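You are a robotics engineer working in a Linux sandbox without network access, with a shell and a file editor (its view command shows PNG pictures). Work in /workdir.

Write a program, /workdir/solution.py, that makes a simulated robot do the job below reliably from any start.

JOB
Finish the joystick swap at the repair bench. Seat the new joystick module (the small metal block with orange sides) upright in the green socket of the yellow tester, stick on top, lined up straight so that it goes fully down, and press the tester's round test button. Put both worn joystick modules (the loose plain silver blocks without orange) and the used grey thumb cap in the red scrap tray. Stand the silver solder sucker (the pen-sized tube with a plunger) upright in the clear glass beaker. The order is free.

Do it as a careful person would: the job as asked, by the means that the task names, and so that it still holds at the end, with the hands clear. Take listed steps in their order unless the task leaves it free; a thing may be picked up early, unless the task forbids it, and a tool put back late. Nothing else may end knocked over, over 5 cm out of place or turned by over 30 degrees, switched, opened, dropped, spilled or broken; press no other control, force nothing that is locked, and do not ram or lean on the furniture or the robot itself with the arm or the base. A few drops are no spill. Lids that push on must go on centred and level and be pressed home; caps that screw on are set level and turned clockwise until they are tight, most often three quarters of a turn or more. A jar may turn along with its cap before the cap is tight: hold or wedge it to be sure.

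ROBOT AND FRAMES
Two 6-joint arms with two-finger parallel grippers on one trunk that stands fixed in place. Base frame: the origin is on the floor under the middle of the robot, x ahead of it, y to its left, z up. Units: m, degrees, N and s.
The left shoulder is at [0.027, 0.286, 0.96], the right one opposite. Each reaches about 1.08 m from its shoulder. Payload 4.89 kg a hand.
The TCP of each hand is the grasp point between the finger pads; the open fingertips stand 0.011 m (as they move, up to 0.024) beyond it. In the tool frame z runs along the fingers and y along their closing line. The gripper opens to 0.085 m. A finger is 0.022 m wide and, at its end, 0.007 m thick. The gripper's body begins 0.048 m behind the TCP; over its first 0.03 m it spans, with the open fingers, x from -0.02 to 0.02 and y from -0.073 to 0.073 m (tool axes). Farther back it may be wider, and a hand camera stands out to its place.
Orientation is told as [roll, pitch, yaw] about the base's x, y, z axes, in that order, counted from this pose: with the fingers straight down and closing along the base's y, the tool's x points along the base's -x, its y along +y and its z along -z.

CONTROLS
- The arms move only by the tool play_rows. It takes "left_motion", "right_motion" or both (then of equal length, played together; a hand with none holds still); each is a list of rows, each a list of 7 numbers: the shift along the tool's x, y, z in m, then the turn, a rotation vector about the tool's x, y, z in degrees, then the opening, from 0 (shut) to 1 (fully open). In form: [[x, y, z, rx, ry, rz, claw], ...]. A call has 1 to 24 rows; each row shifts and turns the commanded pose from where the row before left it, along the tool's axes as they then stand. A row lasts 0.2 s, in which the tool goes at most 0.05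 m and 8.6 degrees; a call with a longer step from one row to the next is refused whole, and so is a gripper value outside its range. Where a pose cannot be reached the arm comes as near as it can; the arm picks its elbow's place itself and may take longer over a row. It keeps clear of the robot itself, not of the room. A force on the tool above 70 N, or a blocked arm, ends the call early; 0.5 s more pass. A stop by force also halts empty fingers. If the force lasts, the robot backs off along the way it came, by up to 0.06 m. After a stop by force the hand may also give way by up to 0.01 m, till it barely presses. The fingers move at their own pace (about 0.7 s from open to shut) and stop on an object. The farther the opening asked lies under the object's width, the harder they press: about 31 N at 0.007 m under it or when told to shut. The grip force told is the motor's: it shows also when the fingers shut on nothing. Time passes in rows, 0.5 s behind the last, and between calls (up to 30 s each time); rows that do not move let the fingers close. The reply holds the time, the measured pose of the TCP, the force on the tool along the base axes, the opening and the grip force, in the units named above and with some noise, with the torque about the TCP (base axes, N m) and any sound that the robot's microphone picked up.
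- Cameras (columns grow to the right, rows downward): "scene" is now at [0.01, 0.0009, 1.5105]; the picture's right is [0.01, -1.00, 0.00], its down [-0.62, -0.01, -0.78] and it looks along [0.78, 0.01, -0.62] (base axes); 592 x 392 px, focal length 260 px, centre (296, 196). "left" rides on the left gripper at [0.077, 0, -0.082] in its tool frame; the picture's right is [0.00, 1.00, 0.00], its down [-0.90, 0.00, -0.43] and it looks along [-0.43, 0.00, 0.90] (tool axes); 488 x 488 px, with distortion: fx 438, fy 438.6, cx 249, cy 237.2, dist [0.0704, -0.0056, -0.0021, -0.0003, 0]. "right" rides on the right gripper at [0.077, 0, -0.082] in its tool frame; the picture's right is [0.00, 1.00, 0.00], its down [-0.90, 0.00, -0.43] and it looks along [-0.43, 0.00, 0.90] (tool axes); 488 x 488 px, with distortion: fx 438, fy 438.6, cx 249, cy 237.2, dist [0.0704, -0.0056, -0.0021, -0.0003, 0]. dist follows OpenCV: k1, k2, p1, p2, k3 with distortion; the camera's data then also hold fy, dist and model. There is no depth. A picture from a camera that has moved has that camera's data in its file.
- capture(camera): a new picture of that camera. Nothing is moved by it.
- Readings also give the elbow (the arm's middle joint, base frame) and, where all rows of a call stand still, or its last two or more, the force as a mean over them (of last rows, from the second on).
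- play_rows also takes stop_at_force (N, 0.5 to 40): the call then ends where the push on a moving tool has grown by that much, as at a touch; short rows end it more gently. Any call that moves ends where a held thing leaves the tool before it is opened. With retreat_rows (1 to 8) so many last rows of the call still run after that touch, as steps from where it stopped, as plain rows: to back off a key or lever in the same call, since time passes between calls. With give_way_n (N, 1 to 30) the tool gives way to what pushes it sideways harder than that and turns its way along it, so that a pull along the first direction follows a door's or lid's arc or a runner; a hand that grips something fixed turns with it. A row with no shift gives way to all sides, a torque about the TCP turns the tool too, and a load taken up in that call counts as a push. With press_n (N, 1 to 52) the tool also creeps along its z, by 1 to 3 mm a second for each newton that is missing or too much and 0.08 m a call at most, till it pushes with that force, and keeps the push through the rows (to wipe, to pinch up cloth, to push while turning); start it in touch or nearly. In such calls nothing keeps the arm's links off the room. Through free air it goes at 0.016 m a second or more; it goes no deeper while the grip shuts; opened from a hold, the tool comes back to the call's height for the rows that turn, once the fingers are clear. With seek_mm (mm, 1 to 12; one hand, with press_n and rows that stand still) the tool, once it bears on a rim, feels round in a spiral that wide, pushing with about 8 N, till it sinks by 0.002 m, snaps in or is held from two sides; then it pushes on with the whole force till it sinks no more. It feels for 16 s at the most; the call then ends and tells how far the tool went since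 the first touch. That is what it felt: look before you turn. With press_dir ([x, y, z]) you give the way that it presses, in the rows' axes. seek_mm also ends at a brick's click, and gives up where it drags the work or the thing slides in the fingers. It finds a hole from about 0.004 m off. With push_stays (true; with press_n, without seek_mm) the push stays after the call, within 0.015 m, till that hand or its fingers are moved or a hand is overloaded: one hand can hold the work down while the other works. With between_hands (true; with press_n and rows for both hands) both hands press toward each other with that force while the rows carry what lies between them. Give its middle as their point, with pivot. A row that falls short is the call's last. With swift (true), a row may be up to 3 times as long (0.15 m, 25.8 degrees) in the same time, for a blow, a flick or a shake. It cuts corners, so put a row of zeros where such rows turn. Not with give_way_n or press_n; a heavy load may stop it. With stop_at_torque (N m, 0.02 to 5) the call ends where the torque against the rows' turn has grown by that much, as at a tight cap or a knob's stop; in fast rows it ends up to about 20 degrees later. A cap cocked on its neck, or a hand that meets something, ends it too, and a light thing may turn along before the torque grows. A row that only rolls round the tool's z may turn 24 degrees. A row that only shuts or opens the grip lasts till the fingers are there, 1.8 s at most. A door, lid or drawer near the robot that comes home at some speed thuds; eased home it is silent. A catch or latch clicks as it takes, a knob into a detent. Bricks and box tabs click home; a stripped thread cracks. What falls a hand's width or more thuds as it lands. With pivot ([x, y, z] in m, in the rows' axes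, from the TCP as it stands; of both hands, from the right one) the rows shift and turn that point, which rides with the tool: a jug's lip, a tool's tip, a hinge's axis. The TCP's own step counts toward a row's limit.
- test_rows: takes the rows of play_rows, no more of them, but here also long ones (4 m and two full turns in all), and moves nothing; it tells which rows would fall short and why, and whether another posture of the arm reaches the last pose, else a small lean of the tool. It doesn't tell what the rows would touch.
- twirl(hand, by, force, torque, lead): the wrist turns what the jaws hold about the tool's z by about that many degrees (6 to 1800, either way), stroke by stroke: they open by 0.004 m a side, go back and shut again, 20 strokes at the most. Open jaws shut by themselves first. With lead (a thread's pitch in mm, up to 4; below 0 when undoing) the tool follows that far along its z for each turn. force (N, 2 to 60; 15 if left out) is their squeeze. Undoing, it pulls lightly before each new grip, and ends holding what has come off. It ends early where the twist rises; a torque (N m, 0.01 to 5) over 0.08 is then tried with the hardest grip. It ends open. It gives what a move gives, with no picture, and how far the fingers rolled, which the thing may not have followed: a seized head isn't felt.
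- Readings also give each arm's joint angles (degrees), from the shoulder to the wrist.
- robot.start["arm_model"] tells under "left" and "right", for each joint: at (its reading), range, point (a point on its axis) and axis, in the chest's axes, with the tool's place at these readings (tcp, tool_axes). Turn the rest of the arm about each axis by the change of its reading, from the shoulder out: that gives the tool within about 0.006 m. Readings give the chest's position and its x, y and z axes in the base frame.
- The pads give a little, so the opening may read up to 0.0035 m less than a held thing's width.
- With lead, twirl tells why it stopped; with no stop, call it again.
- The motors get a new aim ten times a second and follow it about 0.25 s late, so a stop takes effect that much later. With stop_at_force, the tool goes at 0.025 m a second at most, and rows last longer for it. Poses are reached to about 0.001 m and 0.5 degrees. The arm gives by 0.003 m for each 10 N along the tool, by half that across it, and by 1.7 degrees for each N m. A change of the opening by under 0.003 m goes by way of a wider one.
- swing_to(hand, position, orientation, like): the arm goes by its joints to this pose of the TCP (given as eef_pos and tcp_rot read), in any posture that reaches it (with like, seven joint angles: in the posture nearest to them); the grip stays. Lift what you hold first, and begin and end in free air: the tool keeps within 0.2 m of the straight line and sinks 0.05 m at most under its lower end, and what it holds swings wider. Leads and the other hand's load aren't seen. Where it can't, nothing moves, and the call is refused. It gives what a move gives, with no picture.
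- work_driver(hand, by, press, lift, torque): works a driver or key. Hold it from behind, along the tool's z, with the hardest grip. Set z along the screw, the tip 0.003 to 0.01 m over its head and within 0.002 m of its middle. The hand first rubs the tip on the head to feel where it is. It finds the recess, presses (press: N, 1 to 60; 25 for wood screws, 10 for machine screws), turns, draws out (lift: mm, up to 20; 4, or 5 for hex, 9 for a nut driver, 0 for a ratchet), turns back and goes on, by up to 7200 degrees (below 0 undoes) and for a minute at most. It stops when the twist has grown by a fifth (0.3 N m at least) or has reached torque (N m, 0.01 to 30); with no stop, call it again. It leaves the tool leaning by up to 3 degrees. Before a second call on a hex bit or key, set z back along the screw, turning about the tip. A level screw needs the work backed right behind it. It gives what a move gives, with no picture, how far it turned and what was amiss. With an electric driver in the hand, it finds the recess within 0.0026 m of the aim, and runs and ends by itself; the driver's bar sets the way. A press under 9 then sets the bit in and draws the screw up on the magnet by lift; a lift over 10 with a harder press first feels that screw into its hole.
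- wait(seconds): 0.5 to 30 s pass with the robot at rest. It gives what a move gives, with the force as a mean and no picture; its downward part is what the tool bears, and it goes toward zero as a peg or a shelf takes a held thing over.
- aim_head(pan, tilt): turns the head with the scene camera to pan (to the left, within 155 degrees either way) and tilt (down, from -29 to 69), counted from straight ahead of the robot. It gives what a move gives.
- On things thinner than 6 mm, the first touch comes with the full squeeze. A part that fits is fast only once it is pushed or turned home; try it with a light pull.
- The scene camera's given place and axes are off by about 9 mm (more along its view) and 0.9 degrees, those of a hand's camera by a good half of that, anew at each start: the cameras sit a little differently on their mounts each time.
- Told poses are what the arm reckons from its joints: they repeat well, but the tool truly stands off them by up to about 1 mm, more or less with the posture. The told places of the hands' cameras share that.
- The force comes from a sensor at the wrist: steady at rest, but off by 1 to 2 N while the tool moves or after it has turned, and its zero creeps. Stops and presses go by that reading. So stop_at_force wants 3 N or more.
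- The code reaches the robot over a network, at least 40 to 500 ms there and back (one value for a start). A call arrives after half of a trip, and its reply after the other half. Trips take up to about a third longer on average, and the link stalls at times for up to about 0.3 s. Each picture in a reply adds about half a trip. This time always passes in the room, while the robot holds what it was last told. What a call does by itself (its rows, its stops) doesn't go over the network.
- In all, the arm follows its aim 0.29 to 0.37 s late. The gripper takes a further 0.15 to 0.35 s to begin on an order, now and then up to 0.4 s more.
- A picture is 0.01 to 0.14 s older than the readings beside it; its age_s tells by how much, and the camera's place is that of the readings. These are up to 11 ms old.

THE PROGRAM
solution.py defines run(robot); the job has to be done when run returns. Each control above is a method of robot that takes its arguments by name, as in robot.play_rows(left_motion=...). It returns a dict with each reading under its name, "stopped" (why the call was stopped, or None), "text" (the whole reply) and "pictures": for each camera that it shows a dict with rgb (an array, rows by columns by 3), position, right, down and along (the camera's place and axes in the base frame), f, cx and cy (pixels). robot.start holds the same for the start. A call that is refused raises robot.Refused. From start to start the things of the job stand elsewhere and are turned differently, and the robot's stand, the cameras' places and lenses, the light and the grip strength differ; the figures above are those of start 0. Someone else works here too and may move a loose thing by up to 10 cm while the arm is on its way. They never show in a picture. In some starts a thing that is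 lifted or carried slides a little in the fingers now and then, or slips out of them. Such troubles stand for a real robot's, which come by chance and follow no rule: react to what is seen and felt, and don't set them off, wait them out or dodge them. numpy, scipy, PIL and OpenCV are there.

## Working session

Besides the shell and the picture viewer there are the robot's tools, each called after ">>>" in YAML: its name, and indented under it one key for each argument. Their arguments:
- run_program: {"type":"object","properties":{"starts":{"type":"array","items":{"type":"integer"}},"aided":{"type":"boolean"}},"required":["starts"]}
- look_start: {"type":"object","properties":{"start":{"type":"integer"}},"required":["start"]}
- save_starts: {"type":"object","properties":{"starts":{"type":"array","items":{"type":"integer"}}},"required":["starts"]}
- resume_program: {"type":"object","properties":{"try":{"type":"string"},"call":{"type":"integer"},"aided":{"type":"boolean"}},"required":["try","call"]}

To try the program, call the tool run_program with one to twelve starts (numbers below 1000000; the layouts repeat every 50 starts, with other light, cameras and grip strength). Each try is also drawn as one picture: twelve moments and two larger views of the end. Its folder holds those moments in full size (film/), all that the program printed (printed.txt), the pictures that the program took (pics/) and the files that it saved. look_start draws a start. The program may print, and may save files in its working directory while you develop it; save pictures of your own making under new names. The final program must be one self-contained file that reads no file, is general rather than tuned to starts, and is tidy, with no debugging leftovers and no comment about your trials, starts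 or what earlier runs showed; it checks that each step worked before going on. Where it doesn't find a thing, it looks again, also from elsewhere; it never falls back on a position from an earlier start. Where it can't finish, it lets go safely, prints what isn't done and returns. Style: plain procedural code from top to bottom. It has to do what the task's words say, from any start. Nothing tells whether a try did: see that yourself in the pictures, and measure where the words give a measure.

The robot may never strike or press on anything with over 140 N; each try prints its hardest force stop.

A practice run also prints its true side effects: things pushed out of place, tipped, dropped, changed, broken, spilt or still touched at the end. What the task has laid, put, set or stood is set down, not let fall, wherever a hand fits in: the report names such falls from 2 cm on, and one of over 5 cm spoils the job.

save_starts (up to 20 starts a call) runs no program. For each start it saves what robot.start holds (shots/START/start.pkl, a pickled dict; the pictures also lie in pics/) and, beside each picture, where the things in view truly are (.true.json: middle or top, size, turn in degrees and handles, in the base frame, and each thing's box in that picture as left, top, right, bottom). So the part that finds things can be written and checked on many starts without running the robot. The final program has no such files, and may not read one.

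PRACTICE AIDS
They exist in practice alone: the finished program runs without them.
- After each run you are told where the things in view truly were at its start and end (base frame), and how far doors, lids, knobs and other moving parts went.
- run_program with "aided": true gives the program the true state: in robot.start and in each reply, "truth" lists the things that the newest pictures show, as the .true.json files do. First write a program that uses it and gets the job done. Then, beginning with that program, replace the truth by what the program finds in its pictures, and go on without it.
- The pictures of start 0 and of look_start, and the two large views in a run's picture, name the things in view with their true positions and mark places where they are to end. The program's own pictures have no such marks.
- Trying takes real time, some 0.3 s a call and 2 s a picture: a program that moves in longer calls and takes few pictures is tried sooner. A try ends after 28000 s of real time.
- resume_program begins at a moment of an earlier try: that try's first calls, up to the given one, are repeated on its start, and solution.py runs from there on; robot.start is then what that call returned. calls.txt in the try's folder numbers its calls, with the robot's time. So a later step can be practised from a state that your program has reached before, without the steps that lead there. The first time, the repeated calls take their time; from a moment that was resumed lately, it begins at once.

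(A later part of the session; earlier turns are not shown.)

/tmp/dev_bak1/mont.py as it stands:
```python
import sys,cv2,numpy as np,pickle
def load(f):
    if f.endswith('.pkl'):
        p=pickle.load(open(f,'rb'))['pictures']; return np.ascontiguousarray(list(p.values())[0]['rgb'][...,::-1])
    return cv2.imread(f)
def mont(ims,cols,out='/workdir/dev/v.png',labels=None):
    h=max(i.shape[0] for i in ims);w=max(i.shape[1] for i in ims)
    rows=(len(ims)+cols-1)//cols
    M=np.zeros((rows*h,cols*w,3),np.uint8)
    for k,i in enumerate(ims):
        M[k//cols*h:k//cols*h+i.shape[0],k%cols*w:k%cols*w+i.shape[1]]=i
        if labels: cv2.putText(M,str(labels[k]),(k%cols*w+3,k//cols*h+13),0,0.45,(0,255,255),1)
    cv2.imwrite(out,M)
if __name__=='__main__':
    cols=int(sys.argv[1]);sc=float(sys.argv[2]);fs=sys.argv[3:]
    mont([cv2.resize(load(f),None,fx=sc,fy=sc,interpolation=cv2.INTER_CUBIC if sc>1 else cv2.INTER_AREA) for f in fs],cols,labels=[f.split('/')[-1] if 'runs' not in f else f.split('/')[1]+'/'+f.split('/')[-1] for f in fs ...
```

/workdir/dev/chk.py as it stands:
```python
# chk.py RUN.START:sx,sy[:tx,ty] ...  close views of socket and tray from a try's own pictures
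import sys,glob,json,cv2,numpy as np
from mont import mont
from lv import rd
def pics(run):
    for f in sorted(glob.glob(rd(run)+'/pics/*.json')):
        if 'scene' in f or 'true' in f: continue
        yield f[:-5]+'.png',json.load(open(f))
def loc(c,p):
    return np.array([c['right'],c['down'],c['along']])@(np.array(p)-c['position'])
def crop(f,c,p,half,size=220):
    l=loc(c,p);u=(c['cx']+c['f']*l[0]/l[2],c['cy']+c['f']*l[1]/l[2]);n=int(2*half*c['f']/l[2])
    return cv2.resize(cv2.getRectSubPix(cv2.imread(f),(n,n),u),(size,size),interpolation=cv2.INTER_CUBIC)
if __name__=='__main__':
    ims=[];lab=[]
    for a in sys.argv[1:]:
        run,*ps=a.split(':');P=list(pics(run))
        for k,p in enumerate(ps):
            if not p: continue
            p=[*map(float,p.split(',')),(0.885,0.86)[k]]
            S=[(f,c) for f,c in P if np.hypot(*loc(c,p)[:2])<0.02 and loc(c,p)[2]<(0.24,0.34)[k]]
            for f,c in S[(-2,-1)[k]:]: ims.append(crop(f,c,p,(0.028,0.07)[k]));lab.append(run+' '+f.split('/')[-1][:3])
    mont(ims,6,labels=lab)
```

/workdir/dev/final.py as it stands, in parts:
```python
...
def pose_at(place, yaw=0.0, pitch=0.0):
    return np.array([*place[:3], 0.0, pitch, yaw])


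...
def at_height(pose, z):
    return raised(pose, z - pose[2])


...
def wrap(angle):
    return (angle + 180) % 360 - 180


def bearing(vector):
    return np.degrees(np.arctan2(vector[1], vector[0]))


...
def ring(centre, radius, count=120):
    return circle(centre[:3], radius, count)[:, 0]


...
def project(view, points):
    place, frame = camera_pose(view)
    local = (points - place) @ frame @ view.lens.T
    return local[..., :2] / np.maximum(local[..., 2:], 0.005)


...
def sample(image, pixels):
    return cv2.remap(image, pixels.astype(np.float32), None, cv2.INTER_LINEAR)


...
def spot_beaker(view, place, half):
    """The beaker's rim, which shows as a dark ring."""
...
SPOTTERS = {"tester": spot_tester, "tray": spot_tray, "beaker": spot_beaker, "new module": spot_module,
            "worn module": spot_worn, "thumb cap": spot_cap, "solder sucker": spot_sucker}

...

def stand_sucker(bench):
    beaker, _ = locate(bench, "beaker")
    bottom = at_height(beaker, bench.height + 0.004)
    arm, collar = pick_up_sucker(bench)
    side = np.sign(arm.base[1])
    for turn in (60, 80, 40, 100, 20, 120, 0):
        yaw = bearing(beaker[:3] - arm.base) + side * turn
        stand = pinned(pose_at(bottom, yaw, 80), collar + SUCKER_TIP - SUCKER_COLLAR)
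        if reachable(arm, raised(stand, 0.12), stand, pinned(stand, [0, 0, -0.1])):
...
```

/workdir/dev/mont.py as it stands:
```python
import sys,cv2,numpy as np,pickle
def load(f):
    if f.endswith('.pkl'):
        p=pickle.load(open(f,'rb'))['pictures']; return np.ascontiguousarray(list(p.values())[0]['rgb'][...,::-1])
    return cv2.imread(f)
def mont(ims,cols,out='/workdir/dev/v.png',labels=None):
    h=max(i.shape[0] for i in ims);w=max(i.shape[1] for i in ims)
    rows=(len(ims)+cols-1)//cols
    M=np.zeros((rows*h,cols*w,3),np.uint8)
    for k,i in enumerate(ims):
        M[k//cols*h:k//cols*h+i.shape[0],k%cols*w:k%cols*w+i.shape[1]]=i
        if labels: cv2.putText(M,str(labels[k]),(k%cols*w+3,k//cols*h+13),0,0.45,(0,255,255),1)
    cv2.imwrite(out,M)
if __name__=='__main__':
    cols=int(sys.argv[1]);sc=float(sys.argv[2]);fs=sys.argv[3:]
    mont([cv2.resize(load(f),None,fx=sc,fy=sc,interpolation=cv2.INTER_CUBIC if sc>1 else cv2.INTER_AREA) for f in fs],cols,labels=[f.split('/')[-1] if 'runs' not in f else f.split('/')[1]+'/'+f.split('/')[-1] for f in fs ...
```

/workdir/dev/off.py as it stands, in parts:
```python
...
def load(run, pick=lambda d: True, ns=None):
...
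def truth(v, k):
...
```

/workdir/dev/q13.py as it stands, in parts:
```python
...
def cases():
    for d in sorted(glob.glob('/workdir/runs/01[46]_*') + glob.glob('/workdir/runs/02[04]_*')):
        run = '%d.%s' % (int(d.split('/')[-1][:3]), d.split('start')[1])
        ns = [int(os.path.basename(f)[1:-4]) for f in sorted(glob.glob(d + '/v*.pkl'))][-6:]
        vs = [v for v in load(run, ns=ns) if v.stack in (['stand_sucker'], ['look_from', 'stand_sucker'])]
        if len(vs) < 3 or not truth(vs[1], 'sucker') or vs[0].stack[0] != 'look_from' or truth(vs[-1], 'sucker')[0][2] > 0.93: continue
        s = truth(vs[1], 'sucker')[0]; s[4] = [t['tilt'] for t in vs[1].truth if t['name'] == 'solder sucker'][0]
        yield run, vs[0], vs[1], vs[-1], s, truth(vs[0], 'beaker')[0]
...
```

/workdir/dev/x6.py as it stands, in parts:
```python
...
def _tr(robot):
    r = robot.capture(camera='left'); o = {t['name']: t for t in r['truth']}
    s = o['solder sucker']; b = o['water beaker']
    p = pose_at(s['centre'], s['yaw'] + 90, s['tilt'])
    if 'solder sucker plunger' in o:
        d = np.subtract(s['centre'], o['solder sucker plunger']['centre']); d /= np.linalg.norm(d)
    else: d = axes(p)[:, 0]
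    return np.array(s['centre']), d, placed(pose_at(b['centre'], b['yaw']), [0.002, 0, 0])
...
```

```bash
cd /workdir/dev; cp final.py final_v2.py; python3 chk.py 36.4547:0.57,0.158 36.4550:0.57,0.158 36.4555::0.563,-0.21; cat > q19.py <<'E'
from q13 import *
R=[]
for run, e, h, l, s, b in cases():
    T={t['name']:t for t in l.truth}
    if 'solder sucker plunger' not in T or 'water beaker' not in T: continue
    d=np.subtract(T['solder sucker plunger']['centre'],T['solder sucker']['centre'])
    R.append((round(wrap(bearing(d)-T['water beaker']['yaw']-180)), 90-T['solder sucker']['tilt']))
print(sorted(R,key=lambda r:abs(r[0])))
E=[]
for d in sorted(glob.glob('/workdir/runs/01[46]_*') + glob.glob('/workdir/runs/02[04]_*')):
    run = '%d.%s' % (int(d.split('/')[-1][:3]), d.split('start')[1])
    ns = [int(os.path.basename(f)[1:-4]) for f in sorted(glob.glob(d + '/v*.pkl'))][-8:]
    vs=[v for v in load(run,ns=ns) if v.stack[-2:]==['locate','stand_sucker']]
    if not vs or not truth(vs[-1],'beaker'): continue
    v=vs[-1]; b=truth(v,'beaker')[0]; pose=next(spot_beaker(v,pose_at(at_height(b,0.8504)),0.1)).pose
    row=[]
    for radii in [(0.0333,0.037),(0.0333,0.038),(0.034,0.038),(0.034,0.039)]:
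        rim,lip=np.log(sample(v.image,project(v,np.array([ring(pose,r,360) for r in radii])))[...,:3].mean(axis=2)+0.03)
        row.append(wrap(ndimage.gaussian_filter1d(rim-lip,6,mode='wrap').argmax()-b[5]-180))
    E.append(row)
print(len(E),np.sort(np.abs(E),axis=0)[-8:].T)
E
python3 q19.py
```

```text
[(0, 30), (16, 29), (-28, 29), (-29, 29), (29, 29), (-47, 28), (53, 28), (53, 28), (55, 28), (-58, 29), (62, 29), (63, 28), (68, 28), (69, 28), (-90, 29), (91, 28), (-95, 29), (97, 28), (-100, 28), (-104, 28), (-112, 28), (-114, 27), (-122, 28), (124, 27), (129, 28), (132, 28), (-134, 28), (142, 27), (-145, 27), (-148, 28), (-149, 29), (-150, 29), (151, 28), (155, 28), (-155, 28), (-155, 28), (-164, 28), (-166, 28), (172, 28), (176, 28), (176, 28)]
42 [[  4.   5.   5.   5.   6.  14.  63. 144.]
 [ 16.  39.  59. 112. 144. 152. 160. 162.]
 [ 55.  62.  65. 115. 127. 136. 147. 148.]
 [115. 121. 127. 135. 135. 148. 149. 154.]]
```

View /workdir/dev/v.png

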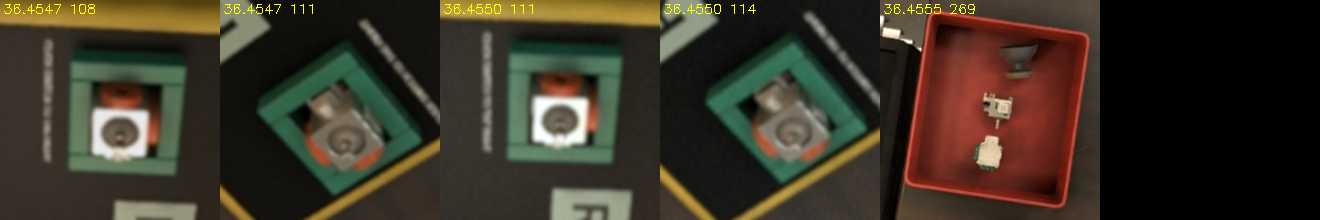

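>>> run_program:
  starts: [5608,5609,5610,5611,5612,5613,5614,5616,5617,5618,5620,5621]

```text
start 5608: the program ran to its end; ended at 403 s after 206 calls; force stops 0; side effects: none; picture: runs/037_start5608/film.png
truly, at the start (base frame, m): new joystick module middle [0.476, 0.005, 0.861], turned -179.0 degrees; tester socket top [0.47, 0.158, 0.878], turned -90.0 degrees; drift tester test button middle [0.448, 0.098, 0.88], slid to -0.0 (shut 0.0, open 0.002); worn joystick module middle [0.812, -0.149, 0.866], turned -114.0 degrees; scrap tray top [0.461, -0.21, 0.852], turned -87.0 degrees; worn joystick module middle [0.618, -0.082, 0.857], turned -90.0 degrees; used thumb cap middle [0.507, -0.051, 0.859], turned 120.0 degrees; solder sucker middle [0.758, -0.183, 0.865], turned -82.0 degrees; water beaker middle [0.359, -0.107, 0.897], turned -2.0 degrees; scrap tray middle [0.461, -0.21, 0.867], turned -87.0 degrees; solder sucker plunger middle [0.648, -0.199, 0.865], slid to -0.0 (shut 0.0, open 0.036); solder sucker release button middle [0.703, -0.191, 0.876], slid to -0.0 (shut 0.0, open 0.002); stick drift tester middle [0.47, 0.12, 0.867], turned -90.0 degrees; joystick carton middle [0.736, -0.137, 0.866], turned -92.0 degrees; ring forceps middle [0.761, -0.212, 0.857], turned -90.0 degrees; forceps arm middle [0.749, -0.231, 0.857], turned to 0.0 degrees (shut 0.0, open 32.0)
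truly, at the end (base frame, m): new joystick module middle [0.469, 0.158, 0.889], turned -90.0 degrees; tester socket top [0.47, 0.158, 0.878], turned -90.0 degrees; drift tester test button middle [0.448, 0.098, 0.88], slid to -0.0 (shut 0.0, open 0.002); worn joystick module middle [0.46, -0.184, 0.863], turned -87.0 degrees; scrap tray top [0.461, -0.21, 0.852], turned -87.0 degrees; worn joystick module middle [0.462, -0.209, 0.859], turned 2.0 degrees; used thumb cap middle [0.463, -0.237, 0.861], turned 153.0 degrees; solder sucker middle [0.352, -0.109, 0.921], turned -105.0 degrees; water beaker middle [0.36, -0.107, 0.897], turned -2.0 degrees; board brush middle [0.595, 0.6, 0.867], turned -10.0 degrees
truly, parts that move: drift tester test button slides from 0 (shut) to 2 (open) mm: -0 at the start, -0 to 1.3 on the way, -0 at the end; solder sucker plunger slides from 0 (shut) to 36 (open) mm: -0 at the start, -0 to -0 on the way, -0 at the end; solder sucker release button slides from 0 (shut) to 2 (open) mm: -0 at the start, -0 to -0 on the way, -0 at the end; forceps arm turns from 0 (shut) to 32 (open) degrees: 0 at the start, 0 to 0 on the way, 0 at the end; tweezers leg turns from 0 (shut) to 4 (open) degrees: -0 at the start, -0 to -0 on the way, -0 at the end; holder cradle turns from 0 (shut) to 40 (open) degrees: -0 at the start, -0 to -0 on the way, -0 at the end; long jaw clamp screw turns from 0 (shut) to 720 (open) degrees: 1.3 at the start, 1.3 to 1.3 on the way, 1.3 at the end; long holder jaw slides from 0 (shut) to 8 (open) mm: 0 at the start, 0 to 0 on the way, 0 at the end
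The job is done.

start 5609: the program ran to its end; ended at 561 s after 239 calls; force stops 0; side effects: none; picture: runs/037_start5609/film.png
truly, at the start (base frame, m): new joystick module middle [0.398, -0.046, 0.861], turned -170.0 degrees; tester socket top [0.52, 0.108, 0.878], turned -90.0 degrees; drift tester test button middle [0.498, 0.048, 0.88], slid to -0.0 (shut 0.0, open 0.002); worn joystick module middle [0.862, -0.199, 0.866], turned -114.0 degrees; scrap tray top [0.55, -0.137, 0.852], turned 3.0 degrees; worn joystick module middle [0.668, -0.132, 0.857], turned -90.0 degrees; used thumb cap middle [0.498, 0.171, 0.859], turned -128.0 degrees; solder sucker middle [0.808, -0.233, 0.865], turned -82.0 degrees; water beaker middle [0.369, 0.057, 0.897], turned -93.0 degrees; scrap tray middle [0.55, -0.137, 0.867], turned 3.0 degrees; solder sucker plunger middle [0.698, -0.249, 0.865], slid to -0.0 (shut 0.0, open 0.036); solder sucker release button middle [0.753, -0.241, 0.876], slid to -0.0 (shut 0.0, open 0.002); stick drift tester middle [0.52, 0.07, 0.867], turned -90.0 degrees; joystick carton middle [0.786, -0.187, 0.866], turned -92.0 degrees; ring forceps middle [0.811, -0.262, 0.857], turned -90.0 degrees; forceps arm middle [0.799, -0.281, 0.857], turned to 0.0 degrees (shut 0.0, open 32.0)
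truly, at the end (base frame, m): new joystick module middle [0.52, 0.108, 0.889], turned -90.0 degrees; tester socket top [0.52, 0.108, 0.878], turned -90.0 degrees; drift tester test button middle [0.498, 0.048, 0.88], slid to -0.0 (shut 0.0, open 0.002); worn joystick module middle [0.578, -0.135, 0.863], turned -177.0 degrees; scrap tray top [0.55, -0.137, 0.852], turned 3.0 degrees; worn joystick module middle [0.55, -0.137, 0.859], turned -88.0 degrees; used thumb cap middle [0.523, -0.141, 0.861], turned 146.0 degrees; solder sucker middle [0.362, 0.055, 0.921], turned -100.0 degrees; water beaker middle [0.369, 0.057, 0.897], turned -93.0 degrees; board brush middle [0.645, 0.55, 0.867], turned -10.0 degrees
truly, parts that move: drift tester test button slides from 0 (shut) to 2 (open) mm: -0 at the start, -0 to 1.4 on the way, -0 at the end; solder sucker plunger slides from 0 (shut) to 36 (open) mm: -0 at the start, -0 to -0 on the way, -0 at the end; solder sucker release button slides from 0 (shut) to 2 (open) mm: -0 at the start, -0 to -0 on the way, -0 at the end; forceps arm turns from 0 (shut) to 32 (open) degrees: 0 at the start, 0 to 0 on the way, 0 at the end; tweezers leg turns from 0 (shut) to 4 (open) degrees: -0 at the start, -0 to -0 on the way, -0 at the end; long jaw clamp screw turns from 0 (shut) to 720 (open) degrees: 1.3 at the start, 1.3 to 1.3 on the way, 1.3 at the end; long holder jaw slides from 0 (shut) to 8 (open) mm: 0 at the start, 0 to 0 on the way, 0 at the end; short jaw clamp screw turns from 0 (shut) to 63 (open) degrees: 1.5 at the start, 1.5 to 1.5 on the way, 1.5 at the end
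The job is done.

start 5610: the program ran to its end; ended at 445 s after 208 calls; force stops 0; side effects: none; picture: runs/037_start5610/film.png
truly, at the start (base frame, m): new joystick module middle [0.451, 0.149, 0.861], turned -167.0 degrees; tester socket top [0.52, 0.208, 0.878], turned -90.0 degrees; drift tester test button middle [0.498, 0.148, 0.88], slid to -0.0 (shut 0.0, open 0.002); worn joystick module middle [0.862, -0.099, 0.866], turned -114.0 degrees; scrap tray top [0.567, -0.107, 0.852], turned -101.0 degrees; worn joystick module middle [0.668, -0.032, 0.857], turned -90.0 degrees; used thumb cap middle [0.403, 0.281, 0.859], turned -110.0 degrees; solder sucker middle [0.808, -0.133, 0.865], turned -82.0 degrees; water beaker middle [0.414, -0.136, 0.897], turned 67.0 degrees; stick drift tester middle [0.52, 0.17, 0.867], turned -90.0 degrees; scrap tray middle [0.567, -0.107, 0.867], turned -101.0 degrees; tweezers middle [0.691, 0.182, 0.853], turned -90.0 degrees; tweezers leg middle [0.696, 0.18, 0.853], turned to -0.0 degrees (shut 0.0, open 4.0)
truly, at the end (base frame, m): tester socket top [0.52, 0.208, 0.878], turned -90.0 degrees; worn joystick module middle [0.574, -0.08, 0.863], turned -102.0 degrees; scrap tray top [0.567, -0.107, 0.852], turned -101.0 degrees; worn joystick module middle [0.568, -0.106, 0.859], turned -13.0 degrees; used thumb cap middle [0.564, -0.132, 0.861], turned 149.0 degrees; solder sucker middle [0.408, -0.132, 0.921], turned -100.0 degrees; water beaker middle [0.414, -0.136, 0.897], turned 67.0 degrees; solder sucker plunger middle [0.357, -0.114, 1.019], slid to -0.0 (shut 0.0, open 0.036)
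truly, parts that move: drift tester test button slides from 0 (shut) to 2 (open) mm: -0 at the start, -0 to 1.4 on the way, -0 at the end; tweezers leg turns from 0 (shut) to 4 (open) degrees: -0 at the start, -0 to -0 on the way, -0 at the end; holder cradle turns from 0 (shut) to 40 (open) degrees: -0 at the start, -0 to -0 on the way, -0 at the end; long holder jaw slides from 0 (shut) to 8 (open) mm: 0 at the start, 0 to 0 on the way, 0 at the end; long jaw clamp screw turns from 0 (shut) to 720 (open) degrees: 1.3 at the start, 1.3 to 1.3 on the way, 1.3 at the end; solder sucker plunger slides from 0 (shut) to 36 (open) mm: -0 at the start, -0 to -0 on the way, -0 at the end; solder sucker release button slides from 0 (shut) to 2 (open) mm: -0 at the start, -0 to -0 on the way, -0 at the end; short jaw clamp screw turns from 0 (shut) to 63 (open) degrees: 1.5 at the start, 1.5 to 1.5 on the way, 1.5 at the end
The job is done.

start 5611: the program ran to its end; ended at 698 s after 376 calls; force stops 0; side effects: none; picture: runs/037_start5611/film.png
truly, at the start (base frame, m): new joystick module middle [0.61, 0.195, 0.861], turned -159.0 degrees; tester socket top [0.52, 0.208, 0.878], turned -90.0 degrees; drift tester test button middle [0.498, 0.148, 0.88], slid to -0.0 (shut 0.0, open 0.002); worn joystick module middle [0.862, -0.099, 0.866], turned -114.0 degrees; scrap tray top [0.632, -0.148, 0.852], turned -76.0 degrees; worn joystick module middle [0.668, -0.032, 0.857], turned -90.0 degrees; used thumb cap middle [0.387, 0.252, 0.859], turned -138.0 degrees; solder sucker middle [0.808, -0.133, 0.865], turned -82.0 degrees; water beaker middle [0.374, -0.045, 0.897], turned -180.0 degrees; stick drift tester middle [0.52, 0.17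, 0.867], turned -90.0 degrees; tweezers middle [0.691, 0.182, 0.853], turned -90.0 degrees; tweezers leg middle [0.696, 0.18, 0.853], turned to -0.0 degrees (shut 0.0, open 4.0); pry tool middle [0.716, 0.195, 0.852], turned -94.0 degrees
truly, at the end (base frame, m): new joystick module middle [0.52, 0.208, 0.889], turned -90.0 degrees; tester socket top [0.52, 0.208, 0.878], turned -90.0 degrees; worn joystick module middle [0.625, -0.122, 0.863], turned -76.0 degrees; scrap tray top [0.632, -0.148, 0.852], turned -75.0 degrees; worn joystick module middle [0.632, -0.148, 0.859], turned 105.0 degrees; used thumb cap middle [0.638, -0.17, 0.862], turned 8.0 degrees; solder sucker middle [0.365, -0.046, 0.921], turned -103.0 degrees; water beaker middle [0.374, -0.045, 0.897], turned -180.0 degrees
truly, parts that move: drift tester test button slides from 0 (shut) to 2 (open) mm: -0 at the start, -0 to 1.3 on the way, -0 at the end; tweezers leg turns from 0 (shut) to 4 (open) degrees: -0 at the start, -0 to -0 on the way, -0 at the end; holder cradle turns from 0 (shut) to 40 (open) degrees: -0 at the start, -0 to -0 on the way, -0 at the end; long holder jaw slides from 0 (shut) to 8 (open) mm: 0 at the start, 0 to 0 on the way, 0 at the end; long jaw clamp screw turns from 0 (shut) to 720 (open) degrees: 1.3 at the start, 1.3 to 1.3 on the way, 1.3 at the end; solder sucker plunger slides from 0 (shut) to 36 (open) mm: -0 at the start, -0 to -0 on the way, -0 at the end; solder sucker release button slides from 0 (shut) to 2 (open) mm: -0 at the start, -0 to -0 on the way, -0 at the end; short jaw clamp screw turns from 0 (shut) to 63 (open) degrees: 1.5 at the start, 1.5 to 1.5 on the way, 1.5 at the end
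Trouble: the thumb cap left the fingers
Trouble: nothing new lies in the tray
Trouble: the thumb cap left the fingers
Trouble: nothing new lies in the tray
The job is done.

start 5612: the program ran to its end; ended at 430 s after 208 calls; force stops 0; side effects: none; picture: runs/037_start5612/film.png
truly, at the start (base frame, m): new joystick module middle [0.486, -0.075, 0.861], turned 49.0 degrees; tester socket top [0.57, 0.158, 0.878], turned -90.0 degrees; drift tester test button middle [0.548, 0.098, 0.88], slid to -0.0 (shut 0.0, open 0.002); worn joystick module middle [0.912, -0.149, 0.866], turned -114.0 degrees; scrap tray top [0.584, -0.079, 0.852], turned -104.0 degrees; worn joystick module middle [0.718, -0.082, 0.857], turned -90.0 degrees; used thumb cap middle [0.436, 0.024, 0.859], turned 60.0 degrees; solder sucker middle [0.858, -0.183, 0.865], turned -82.0 degrees; water beaker middle [0.486, -0.221, 0.897], turned 42.0 degrees; scrap tray middle [0.584, -0.079, 0.867], turned -104.0 degrees; solder sucker plunger middle [0.748, -0.199, 0.865], slid to -0.0 (shut 0.0, open 0.036); solder sucker release button middle [0.803, -0.191, 0.876], slid to -0.0 (shut 0.0, open 0.002); stick drift tester middle [0.57, 0.12, 0.867], turned -90.0 degrees
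truly, at the end (base frame, m): new joystick module middle [0.57, 0.158, 0.889], turned -90.0 degrees; tester socket top [0.57, 0.158, 0.878], turned -90.0 degrees; worn joystick module middle [0.592, -0.052, 0.863], turned -103.0 degrees; scrap tray top [0.584, -0.079, 0.852], turned -104.0 degrees; used thumb cap middle [0.578, -0.106, 0.861], turned 107.0 degrees; solder sucker middle [0.482, -0.215, 0.922], turned -123.0 degrees; water beaker middle [0.486, -0.222, 0.897], turned 42.0 degrees; solder sucker plunger middle [0.439, -0.184, 1.02], slid to -0.0 (shut 0.0, open 0.036); solder sucker release button middle [0.469, -0.205, 0.976], slid to -0.0 (shut 0.0, open 0.002)
truly, parts that move: drift tester test button slides from 0 (shut) to 2 (open) mm: -0 at the start, -0 to 1.3 on the way, -0 at the end; solder sucker plunger slides from 0 (shut) to 36 (open) mm: -0 at the start, -0 to -0 on the way, -0 at the end; solder sucker release button slides from 0 (shut) to 2 (open) mm: -0 at the start, -0 to -0 on the way, -0 at the end; tweezers leg turns from 0 (shut) to 4 (open) degrees: -0 at the start, -0 to -0 on the way, -0 at the end; long jaw clamp screw turns from 0 (shut) to 720 (open) degrees: 1.3 at the start, 1.3 to 1.3 on the way, 1.3 at the end; holder cradle turns from 0 (shut) to 40 (open) degrees: -0 at the start, -0 to -0 on the way, -0 at the end; forceps arm turns from 0 (shut) to 32 (open) degrees: 0 at the start, 0 to 0 on the way, -0 at the end; short jaw clamp screw turns from 0 (shut) to 63 (open) degrees: 1.5 at the start, 1.5 to 1.5 on the way, 1.5 at the end
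The job is done.

start 5613: the program ran to its end; ended at 405 s after 209 calls; force stops 0; side effects: none; picture: runs/037_start5613/film.png
truly, at the start (base frame, m): new joystick module middle [0.625, -0.081, 0.861], turned 152.0 degrees; tester socket top [0.52, 0.108, 0.878], turned -90.0 degrees; drift tester test button middle [0.498, 0.048, 0.88], slid to -0.0 (shut 0.0, open 0.002); worn joystick module middle [0.862, -0.199, 0.866], turned -114.0 degrees; scrap tray top [0.418, -0.274, 0.852], turned -1.0 degrees; worn joystick module middle [0.668, -0.132, 0.857], turned -90.0 degrees; used thumb cap middle [0.386, 0.055, 0.859], turned 48.0 degrees; solder sucker middle [0.808, -0.233, 0.865], turned -82.0 degrees; water beaker middle [0.449, -0.121, 0.897], turned 82.0 degrees; scrap tray middle [0.418, -0.274, 0.867], turned -1.0 degrees; stick drift tester middle [0.52, 0.07, 0.867], turned -90.0 degrees; solder sucker plunger middle [0.698, -0.249, 0.865], slid to -0.0 (shut 0.0, open 0.036); solder sucker release button middle [0.753, -0.241, 0.876], slid to -0.0 (shut 0.0, open 0.002); tweezers middle [0.691, 0.082, 0.853], turned -90.0 degrees
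truly, at the end (base frame, m): new joystick module middle [0.52, 0.108, 0.889], turned -90.0 degrees; tester socket top [0.52, 0.108, 0.878], turned -90.0 degrees; worn joystick module middle [0.392, -0.274, 0.863], turned 180.0 degrees; scrap tray top [0.418, -0.274, 0.852], turned -1.0 degrees; worn joystick module middle [0.42, -0.275, 0.859], turned -90.0 degrees; used thumb cap middle [0.447, -0.274, 0.861], turned 0.0 degrees; solder sucker middle [0.442, -0.117, 0.922], turned -112.0 degrees; water beaker middle [0.449, -0.121, 0.897], turned 82.0 degrees; scrap tray middle [0.418, -0.274, 0.867], turned -1.0 degrees; board brush middle [0.645, 0.55, 0.867], turned -10.0 degrees
truly, parts that move: drift tester test button slides from 0 (shut) to 2 (open) mm: -0 at the start, -0 to 1.4 on the way, -0 at the end; solder sucker plunger slides from 0 (shut) to 36 (open) mm: -0 at the start, -0 to -0 on the way, -0 at the end; solder sucker release button slides from 0 (shut) to 2 (open) mm: -0 at the start, -0 to -0 on the way, -0 at the end; tweezers leg turns from 0 (shut) to 4 (open) degrees: -0 at the start, -0 to -0 on the way, -0 at the end; long jaw clamp screw turns from 0 (shut) to 720 (open) degrees: 1.3 at the start, 1.3 to 1.3 on the way, 1.3 at the end; long holder jaw slides from 0 (shut) to 8 (open) mm: 0 at the start, 0 to 0 on the way, 0 at the end; holder cradle turns from 0 (shut) to 40 (open) degrees: -0 at the start, -0 to -0 on the way, -0 at the end; forceps arm turns from 0 (shut) to 32 (open) degrees: 0 at the start, 0 to 0 on the way, 0 at the end
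The job is done.

start 5614: the program ran to its end; ended at 464 s after 210 calls; force stops 0; side effects: none; picture: runs/037_start5614/film.png
truly, at the start (base frame, m): new joystick module middle [0.432, 0.0, 0.861], turned -88.0 degrees; tester socket top [0.52, 0.158, 0.878], turned -90.0 degrees; drift tester test button middle [0.498, 0.098, 0.88], slid to -0.0 (shut 0.0, open 0.002); worn joystick module middle [0.862, -0.149, 0.866], turned -114.0 degrees; scrap tray top [0.568, -0.163, 0.852], turned 119.0 degrees; worn joystick module middle [0.668, -0.082, 0.857], turned -90.0 degrees; used thumb cap middle [0.37, 0.052, 0.859], turned 155.0 degrees; solder sucker middle [0.808, -0.183, 0.865], turned -82.0 degrees; water beaker middle [0.561, -0.013, 0.897], turned -107.0 degrees; scrap tray middle [0.568, -0.163, 0.867], turned 119.0 degrees; stick drift tester middle [0.52, 0.12, 0.867], turned -90.0 degrees; solder sucker plunger middle [0.698, -0.199, 0.865], slid to -0.0 (shut 0.0, open 0.036); tweezers middle [0.691, 0.132, 0.853], turned -90.0 degrees; tweezers leg middle [0.696, 0.13, 0.853], turned to -0.0 degrees (shut 0.0, open 4.0); pry tool middle [0.716, 0.145, 0.852], turned -94.0 degrees; solder sucker release button middle [0.753, -0.191, 0.876], slid to -0.0 (shut 0.0, open 0.002)
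truly, at the end (base frame, m): new joystick module middle [0.52, 0.159, 0.889], turned -90.0 degrees; tester socket top [0.52, 0.158, 0.878], turned -90.0 degrees; drift tester test button middle [0.498, 0.098, 0.88], slid to -0.0 (shut 0.0, open 0.002); worn joystick module middle [0.555, -0.139, 0.863], turned 119.0 degrees; scrap tray top [0.568, -0.163, 0.852], turned 119.0 degrees; worn joystick module middle [0.568, -0.162, 0.859], turned 29.0 degrees; used thumb cap middle [0.582, -0.186, 0.861], turned 49.0 degrees; solder sucker middle [0.555, -0.01, 0.921], turned -125.0 degrees; water beaker middle [0.561, -0.014, 0.897], turned -107.0 degrees
truly, parts that move: drift tester test button slides from 0 (shut) to 2 (open) mm: -0 at the start, -0 to 1.4 on the way, -0 at the end; solder sucker plunger slides from 0 (shut) to 36 (open) mm: -0 at the start, -0 to -0 on the way, -0 at the end; tweezers leg turns from 0 (shut) to 4 (open) degrees: -0 at the start, -0 to -0 on the way, -0 at the end; solder sucker release button slides from 0 (shut) to 2 (open) mm: -0 at the start, -0 to -0 on the way, -0 at the end; holder cradle turns from 0 (shut) to 40 (open) degrees: -0 at the start, -0 to -0 on the way, -0 at the end; long jaw clamp screw turns from 0 (shut) to 720 (open) degrees: 1.3 at the start, 1.3 to 1.3 on the way, 1.3 at the end; long holder jaw slides from 0 (shut) to 8 (open) mm: 0 at the start, 0 to 0 on the way, 0 at the end; forceps arm turns from 0 (shut) to 32 (open) degrees: 0 at the start, 0 to 0 on the way, 0 at the end
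The job is done.

start 5616: the program ran to its end; ended at 493 s after 209 calls; force stops 0; side effects: none; picture: runs/037_start5616/film.png
truly, at the start (base frame, m): tester socket top [0.52, 0.108, 0.878], turned -90.0 degrees; drift tester test button middle [0.498, 0.048, 0.88], slid to -0.0 (shut 0.0, open 0.002); worn joystick module middle [0.862, -0.199, 0.866], turned -114.0 degrees; scrap tray top [0.571, -0.228, 0.852], turned 26.0 degrees; worn joystick module middle [0.668, -0.132, 0.857], turned -90.0 degrees; used thumb cap middle [0.592, 0.009, 0.859], turned -177.0 degrees; solder sucker middle [0.808, -0.233, 0.865], turned -82.0 degrees; water beaker middle [0.383, -0.038, 0.897], turned 18.0 degrees; stick drift tester middle [0.52, 0.07, 0.867], turned -90.0 degrees; scrap tray middle [0.571, -0.228, 0.867], turned 26.0 degrees; solder sucker plunger middle [0.698, -0.249, 0.865], slid to -0.0 (shut 0.0, open 0.036); tweezers middle [0.691, 0.082, 0.853], turned -90.0 degrees; tweezers leg middle [0.696, 0.08, 0.853], turned to -0.0 degrees (shut 0.0, open 4.0); solder sucker release button middle [0.753, -0.241, 0.876], slid to -0.0 (shut 0.0, open 0.002); pry tool middle [0.716, 0.095, 0.852], turned -94.0 degrees; forceps arm middle [0.799, -0.281, 0.857], turned to 0.0 degrees (shut 0.0, open 32.0)
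truly, at the end (base frame, m): new joystick module middle [0.52, 0.107, 0.889], turned -91.0 degrees; tester socket top [0.52, 0.108, 0.878], turned -90.0 degrees; drift tester test button middle [0.498, 0.048, 0.88], slid to -0.0 (shut 0.0, open 0.002); worn joystick module middle [0.596, -0.217, 0.863], turned -153.0 degrees; scrap tray top [0.571, -0.228, 0.852], turned 26.0 degrees; worn joystick module middle [0.573, -0.229, 0.859], turned -63.0 degrees; used thumb cap middle [0.547, -0.241, 0.861], turned -160.0 degrees; solder sucker middle [0.377, -0.035, 0.921], turned -100.0 degrees; water beaker middle [0.383, -0.038, 0.897], turned 18.0 degrees; board brush middle [0.645, 0.55, 0.867], turned -10.0 degrees
truly, parts that move: drift tester test button slides from 0 (shut) to 2 (open) mm: -0 at the start, -0 to 1.4 on the way, -0 at the end; solder sucker plunger slides from 0 (shut) to 36 (open) mm: -0 at the start, -0 to -0 on the way, -0 at the end; tweezers leg turns from 0 (shut) to 4 (open) degrees: -0 at the start, -0 to -0 on the way, -0 at the end; solder sucker release button slides from 0 (shut) to 2 (open) mm: -0 at the start, -0 to -0 on the way, -0 at the end; forceps arm turns from 0 (shut) to 32 (open) degrees: 0 at the start, 0 to 0 on the way, 0 at the end; long jaw clamp screw turns from 0 (shut) to 720 (open) degrees: 1.3 at the start, 1.3 to 1.3 on the way, 1.3 at the end; long holder jaw slides from 0 (shut) to 8 (open) mm: 0 at the start, 0 to 0 on the way, 0 at the end; holder cradle turns from 0 (shut) to 40 (open) degrees: -0 at the start, -0 to -0 on the way, -0 at the end
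The job is done.

start 5617: the program ran to its end; ended at 482 s after 211 calls; force stops 0; side effects: none; picture: runs/037_start5617/film.png
truly, at the start (base frame, m): new joystick module middle [0.684, 0.029, 0.861], turned -35.0 degrees; tester socket top [0.52, 0.158, 0.878], turned -90.0 degrees; drift tester test button middle [0.498, 0.098, 0.88], slid to -0.0 (shut 0.0, open 0.002); worn joystick module middle [0.862, -0.149, 0.866], turned -114.0 degrees; scrap tray top [0.577, -0.105, 0.852], turned 75.0 degrees; worn joystick module middle [0.668, -0.082, 0.857], turned -90.0 degrees; used thumb cap middle [0.559, 0.0, 0.859], turned 8.0 degrees; solder sucker middle [0.808, -0.183, 0.865], turned -82.0 degrees; water beaker middle [0.434, -0.158, 0.897], turned 72.0 degrees; scrap tray middle [0.577, -0.105, 0.867], turned 75.0 degrees; solder sucker plunger middle [0.698, -0.199, 0.865], slid to -0.0 (shut 0.0, open 0.036); stick drift tester middle [0.52, 0.12, 0.867], turned -90.0 degrees; solder sucker release button middle [0.753, -0.191, 0.876], slid to -0.0 (shut 0.0, open 0.002)
truly, at the end (base frame, m): new joystick module middle [0.52, 0.158, 0.889], turned -91.0 degrees; tester socket top [0.52, 0.159, 0.878], turned -91.0 degrees; drift tester test button middle [0.497, 0.099, 0.88], slid to -0.0 (shut 0.0, open 0.002); worn joystick module middle [0.585, -0.079, 0.863], turned -105.0 degrees; scrap tray top [0.577, -0.105, 0.852], turned 75.0 degrees; worn joystick module middle [0.577, -0.105, 0.859], turned -16.0 degrees; used thumb cap middle [0.571, -0.13, 0.861], turned 7.0 degrees; solder sucker middle [0.427, -0.154, 0.921], turned -121.0 degrees; water beaker middle [0.434, -0.158, 0.897], turned 72.0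 degrees; solder sucker plunger middle [0.377, -0.135, 1.019], slid to -0.0 (shut 0.0, open 0.036); solder sucker release button middle [0.411, -0.15, 0.975], slid to -0.0 (shut 0.0, open 0.002); board brush middle [0.645, 0.6, 0.867], turned -10.0 degrees
truly, parts that move: drift tester test button slides from 0 (shut) to 2 (open) mm: -0 at the start, -0 to 1.4 on the way, -0 at the end; solder sucker plunger slides from 0 (shut) to 36 (open) mm: -0 at the start, -0 to -0 on the way, -0 at the end; solder sucker release button slides from 0 (shut) to 2 (open) mm: -0 at the start, -0 to -0 on the way, -0 at the end; tweezers leg turns from 0 (shut) to 4 (open) degrees: -0 at the start, -0 to -0 on the way, -0 at the end; holder cradle turns from 0 (shut) to 40 (open) degrees: -0 at the start, -0 to -0 on the way, -0 at the end; long jaw clamp screw turns from 0 (shut) to 720 (open) degrees: 1.3 at the start, 1.3 to 1.3 on the way, 1.3 at the end; long holder jaw slides from 0 (shut) to 8 (open) mm: 0 at the start, 0 to 0 on the way, 0 at the end; forceps arm turns from 0 (shut) to 32 (open) degrees: 0 at the start, 0 to 0 on the way, -0 at the end
The job is done.

start 5618: the program ran to its end; ended at 460 s after 217 calls; force stops 0; side effects: none; picture: runs/037_start5618/film.png
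truly, at the start (base frame, m): new joystick module middle [0.663, 0.011, 0.861], turned 128.0 degrees; tester socket top [0.52, 0.208, 0.878], turned -90.0 degrees; drift tester test button middle [0.498, 0.148, 0.88], slid to -0.0 (shut 0.0, open 0.002); worn joystick module middle [0.862, -0.099, 0.866], turned -114.0 degrees; scrap tray top [0.625, -0.138, 0.852], turned 145.0 degrees; worn joystick module middle [0.668, -0.032, 0.857], turned -90.0 degrees; used thumb cap middle [0.387, 0.165, 0.859], turned 5.0 degrees; solder sucker middle [0.808, -0.133, 0.865], turned -82.0 degrees; water beaker middle [0.481, 0.018, 0.897], turned -144.0 degrees; stick drift tester middle [0.52, 0.17, 0.867], turned -90.0 degrees; scrap tray middle [0.625, -0.138, 0.867], turned 145.0 degrees; tweezers middle [0.691, 0.182, 0.853], turned -90.0 degrees; tweezers leg middle [0.696, 0.18, 0.853], turned to -0.0 degrees (shut 0.0, open 4.0); solder sucker plunger middle [0.698, -0.149, 0.865], slid to -0.0 (shut 0.0, open 0.036); pry tool middle [0.716, 0.195, 0.852], turned -94.0 degrees; solder sucker release button middle [0.753, -0.141, 0.876], slid to -0.0 (shut 0.0, open 0.002)
truly, at the end (base frame, m): new joystick module middle [0.519, 0.208, 0.889], turned -90.0 degrees; tester socket top [0.52, 0.208, 0.878], turned -90.0 degrees; drift tester test button middle [0.498, 0.148, 0.88], slid to -0.0 (shut 0.0, open 0.002); worn joystick module middle [0.604, -0.123, 0.863], turned 145.0 degrees; scrap tray top [0.625, -0.138, 0.852], turned 145.0 degrees; worn joystick module middle [0.628, -0.14, 0.859], turned 145.0 degrees; used thumb cap middle [0.648, -0.153, 0.861], turned -74.0 degrees; solder sucker middle [0.474, 0.022, 0.922], turned -96.0 degrees; water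 beaker middle [0.482, 0.018, 0.897], turned -144.0 degrees
truly, parts that move: drift tester test button slides from 0 (shut) to 2 (open) mm: -0 at the start, -0 to 1.4 on the way, -0 at the end; tweezers leg turns from 0 (shut) to 4 (open) degrees: -0 at the start, -0 to -0 on the way, -0 at the end; solder sucker plunger slides from 0 (shut) to 36 (open) mm: -0 at the start, -0 to -0 on the way, -0 at the end; solder sucker release button slides from 0 (shut) to 2 (open) mm: -0 at the start, -0 to -0 on the way, -0 at the end; holder cradle turns from 0 (shut) to 40 (open) degrees: -0 at the start, -0 to -0 on the way, -0 at the end; long holder jaw slides from 0 (shut) to 8 (open) mm: 0 at the start, 0 to 0 on the way, 0 at the end; long jaw clamp screw turns from 0 (shut) to 720 (open) degrees: 1.3 at the start, 1.3 to 1.3 on the way, 1.3 at the end; short jaw clamp screw turns from 0 (shut) to 63 (open) degrees: 1.5 at the start, 1.5 to 1.5 on the way, 1.5 at the end
The job is done.

start 5620: the program ran to its end; ended at 454 s after 205 calls; force stops 0; side effects: none; picture: runs/037_start5620/film.png
truly, at the start (base frame, m): new joystick module middle [0.464, 0.109, 0.861], turned -37.0 degrees; tester socket top [0.57, 0.108, 0.878], turned -90.0 degrees; drift tester test button middle [0.548, 0.048, 0.88], slid to -0.0 (shut 0.0, open 0.002); worn joystick module middle [0.912, -0.199, 0.866], turned -114.0 degrees; scrap tray top [0.614, -0.17, 0.852], turned 177.0 degrees; worn joystick module middle [0.718, -0.132, 0.857], turned -90.0 degrees; used thumb cap middle [0.573, 0.163, 0.859], turned -8.0 degrees; solder sucker middle [0.858, -0.233, 0.865], turned -82.0 degrees; water beaker middle [0.461, -0.253, 0.897],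 turned 106.0 degrees; scrap tray middle [0.614, -0.17, 0.867], turned 177.0 degrees; solder sucker plunger middle [0.748, -0.249, 0.865], slid to -0.0 (shut 0.0, open 0.036); stick drift tester middle [0.57, 0.07, 0.867], turned -90.0 degrees; solder sucker release button middle [0.803, -0.241, 0.876], slid to -0.0 (shut 0.0, open 0.002)
truly, at the end (base frame, m): new joystick module middle [0.57, 0.108, 0.889], turned -90.0 degrees; tester socket top [0.57, 0.108, 0.878], turned -90.0 degrees; worn joystick module middle [0.588, -0.168, 0.863], turned 177.0 degrees; scrap tray top [0.614, -0.17, 0.852], turned 177.0 degrees; worn joystick module middle [0.615, -0.169, 0.859], turned -94.0 degrees; used thumb cap middle [0.643, -0.171, 0.861], turned -101.0 degrees; solder sucker middle [0.455, -0.245, 0.921], turned -121.0 degrees; water beaker middle [0.461, -0.253, 0.897], turned 106.0 degrees; solder sucker plunger middle [0.414, -0.211, 1.019], slid to -0.0 (shut 0.0, open 0.036); solder sucker release button middle [0.443, -0.233, 0.975], slid to -0.0 (shut 0.0, open 0.002)
truly, parts that move: drift tester test button slides from 0 (shut) to 2 (open) mm: -0 at the start, -0 to 1.4 on the way, -0 at the end; solder sucker plunger slides from 0 (shut) to 36 (open) mm: -0 at the start, -0 to -0 on the way, -0 at the end; solder sucker release button slides from 0 (shut) to 2 (open) mm: -0 at the start, -0 to -0 on the way, -0 at the end; tweezers leg turns from 0 (shut) to 4 (open) degrees: -0 at the start, -0 to -0 on the way, -0 at the end; long jaw clamp screw turns from 0 (shut) to 720 (open) degrees: 1.3 at the start, 1.3 to 1.3 on the way, 1.3 at the end; short jaw clamp screw turns from 0 (shut) to 63 (open) degrees: 1.5 at the start, 1.5 to 1.5 on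 the way, 1.5 at the end; forceps arm turns from 0 (shut) to 32 (open) degrees: 0 at the start, 0 to 0 on the way, 0 at the end; holder cradle turns from 0 (shut) to 40 (open) degrees: -0 at the start, -0 to -0 on the way, -0 at the end
The job is done.

start 5621: the program ran to its end; ended at 543 s after 248 calls; force stops 0; side effects: none; picture: runs/037_start5621/film.png
truly, at the start (base frame, m): new joystick module middle [0.617, 0.137, 0.861], turned 21.0 degrees; tester socket top [0.52, 0.208, 0.878], turned -90.0 degrees; worn joystick module middle [0.862, -0.099, 0.866], turned -114.0 degrees; scrap tray top [0.541, -0.145, 0.852], turned -10.0 degrees; worn joystick module middle [0.668, -0.032, 0.857], turned -90.0 degrees; used thumb cap middle [0.454, 0.269, 0.859], turned 19.0 degrees; solder sucker middle [0.808, -0.133, 0.865], turned -82.0 degrees; water beaker middle [0.478, 0.043, 0.897], turned -163.0 degrees; scrap tray middle [0.541, -0.145, 0.867], turned -10.0 degrees; stick drift tester middle [0.52, 0.17, 0.867], turned -90.0 degrees; solder sucker plunger middle [0.698, -0.149, 0.865], slid to -0.0 (shut 0.0, open 0.036); tweezers middle [0.691, 0.182, 0.853], turned -90.0 degrees; tweezers leg middle [0.696, 0.18, 0.853], turned to -0.0 degrees (shut 0.0, open 4.0); pry tool middle [0.716, 0.195, 0.852], turned -94.0 degrees; solder sucker release button middle [0.753, -0.141, 0.876], slid to -0.0 (shut 0.0, open 0.002); flux tin lid middle [0.838, 0.375, 0.867], turned -90.0 degrees
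truly, at the end (base frame, m): new joystick module middle [0.52, 0.208, 0.889], turned -90.0 degrees; tester socket top [0.52, 0.208, 0.878], turned -90.0 degrees; drift tester test button middle [0.498, 0.148, 0.88], slid to -0.0 (shut 0.0, open 0.002); worn joystick module middle [0.517, -0.14, 0.863], turned 171.0 degrees; scrap tray top [0.541, -0.145, 0.852], turned -10.0 degrees; worn joystick module middle [0.543, -0.145, 0.859], turned -99.0 degrees; used thumb cap middle [0.57, -0.149, 0.861], turned 40.0 degrees; solder sucker middle [0.471, 0.049, 0.921], turned -116.0 degrees; water beaker middle [0.478, 0.043, 0.897], turned -163.0 degrees
truly, parts that move: solder sucker plunger slides from 0 (shut) to 36 (open) mm: -0 at the start, -0 to -0 on the way, -0 at the end; tweezers leg turns from 0 (shut) to 4 (open) degrees: -0 at the start, -0 to -0 on the way, -0 at the end; solder sucker release button slides from 0 (shut) to 2 (open) mm: -0 at the start, -0 to -0 on the way, -0 at the end; drift tester test button slides from 0 (shut) to 2 (open) mm: -0 at the start, -0 to 1.3 on the way, -0 at the end; holder cradle turns from 0 (shut) to 40 (open) degrees: -0 at the start, -0 to -0 on the way, -0 at the end; long holder jaw slides from 0 (shut) to 8 (open) mm: 0 at the start, 0 to 0 on the way, 0 at the end; long jaw clamp screw turns from 0 (shut) to 720 (open) degrees: 1.3 at the start, 1.3 to 1.3 on the way, 1.3 at the end; short jaw clamp screw turns from 0 (shut) to 63 (open) degrees: 1.5 at the start, 1.5 to 1.5 on the way, 1.5 at the end
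The job is done.
```

```bash
cd /workdir; cmp solution.py dev/final.py && echo same; grep -nE "open\(|pickle|truth|imwrite|sleep|start [0-9]" solution.py; awk 'length>120' solution.py | wc -l; grep -n "#" solution.py | grep -v -- "-----"; python3 - <<'E'
import ast,re
s=open('solution.py').read(); t=ast.parse(s)
names=[n.name for n in t.body if isinstance(n,(ast.FunctionDef,ast.ClassDef))]+[x.id for n in t.body if isinstance(n,ast.Assign) for x in n.targets]+[a.asname or a.name for n in t.body if isinstance(n,(ast.Import,ast.ImportFrom)) for a in n.names]
print('unused:',[n for n in names if len(re.findall(r'\b'+n+r'\b',s))<2])
E
```

```text
same
0
14:# The hand, in m and degrees.
20:# The things. The tester's frame lies on its panel, a module's on its top plate with x toward
21:# the click switch, and the sucker's in the middle of its body with x toward the nozzle.
42:# A pose is [x, y, z, roll, pitch, yaw] in the base frame, in m and degrees.
371:# Each spot function searches a square around a place on the bench in one view.
372:# It returns finds, each with a pose and a score that is 1 where the find is barely credible.
751:    # A small thing that has fallen may not look like itself, but it is new where it lies.
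968:        # Module and socket are measured in one picture, so the camera's errors cancel.
1041:    # Once handled it may have rolled over, so the fingers then keep farther back from its release button.
1073:    # The other hand watches how the sucker hangs, and whether the beaker is still under it.
unused: ['run']
```

```bash
cd /workdir/dev; python3 chk.py 37.5610:0.52,0.208 37.5612::0.584,-0.079 37.5611::0.632,-0.148; cd ../runs; for p in "left the fingers" "did not get hold" "cannot be made out" "Trouble" "The job is done"; do echo "$p: $(grep -l "$p" 03[4-7]_*/printed.txt | wc -l)"; done; grep -h "left the fingers" 03[4-7]_*/printed.txt | sort | uniq -c; for d in 03[4-7]_*; do cmp -s $d/solution.py ../solution.py || echo differs $d; done
```

```text
left the fingers: 9
did not get hold: 6
cannot be made out: 1
Trouble: 13
The job is done: 48
      4 Trouble: the new module left the fingers
      3 Trouble: the solder sucker left the fingers
      4 Trouble: the thumb cap left the fingers
```

View /workdir/dev/v.png

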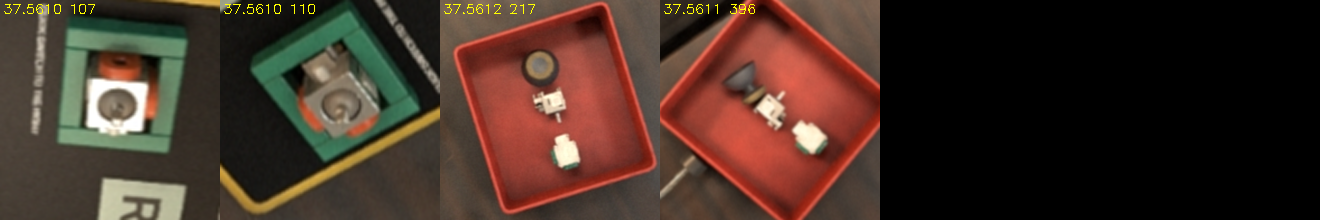

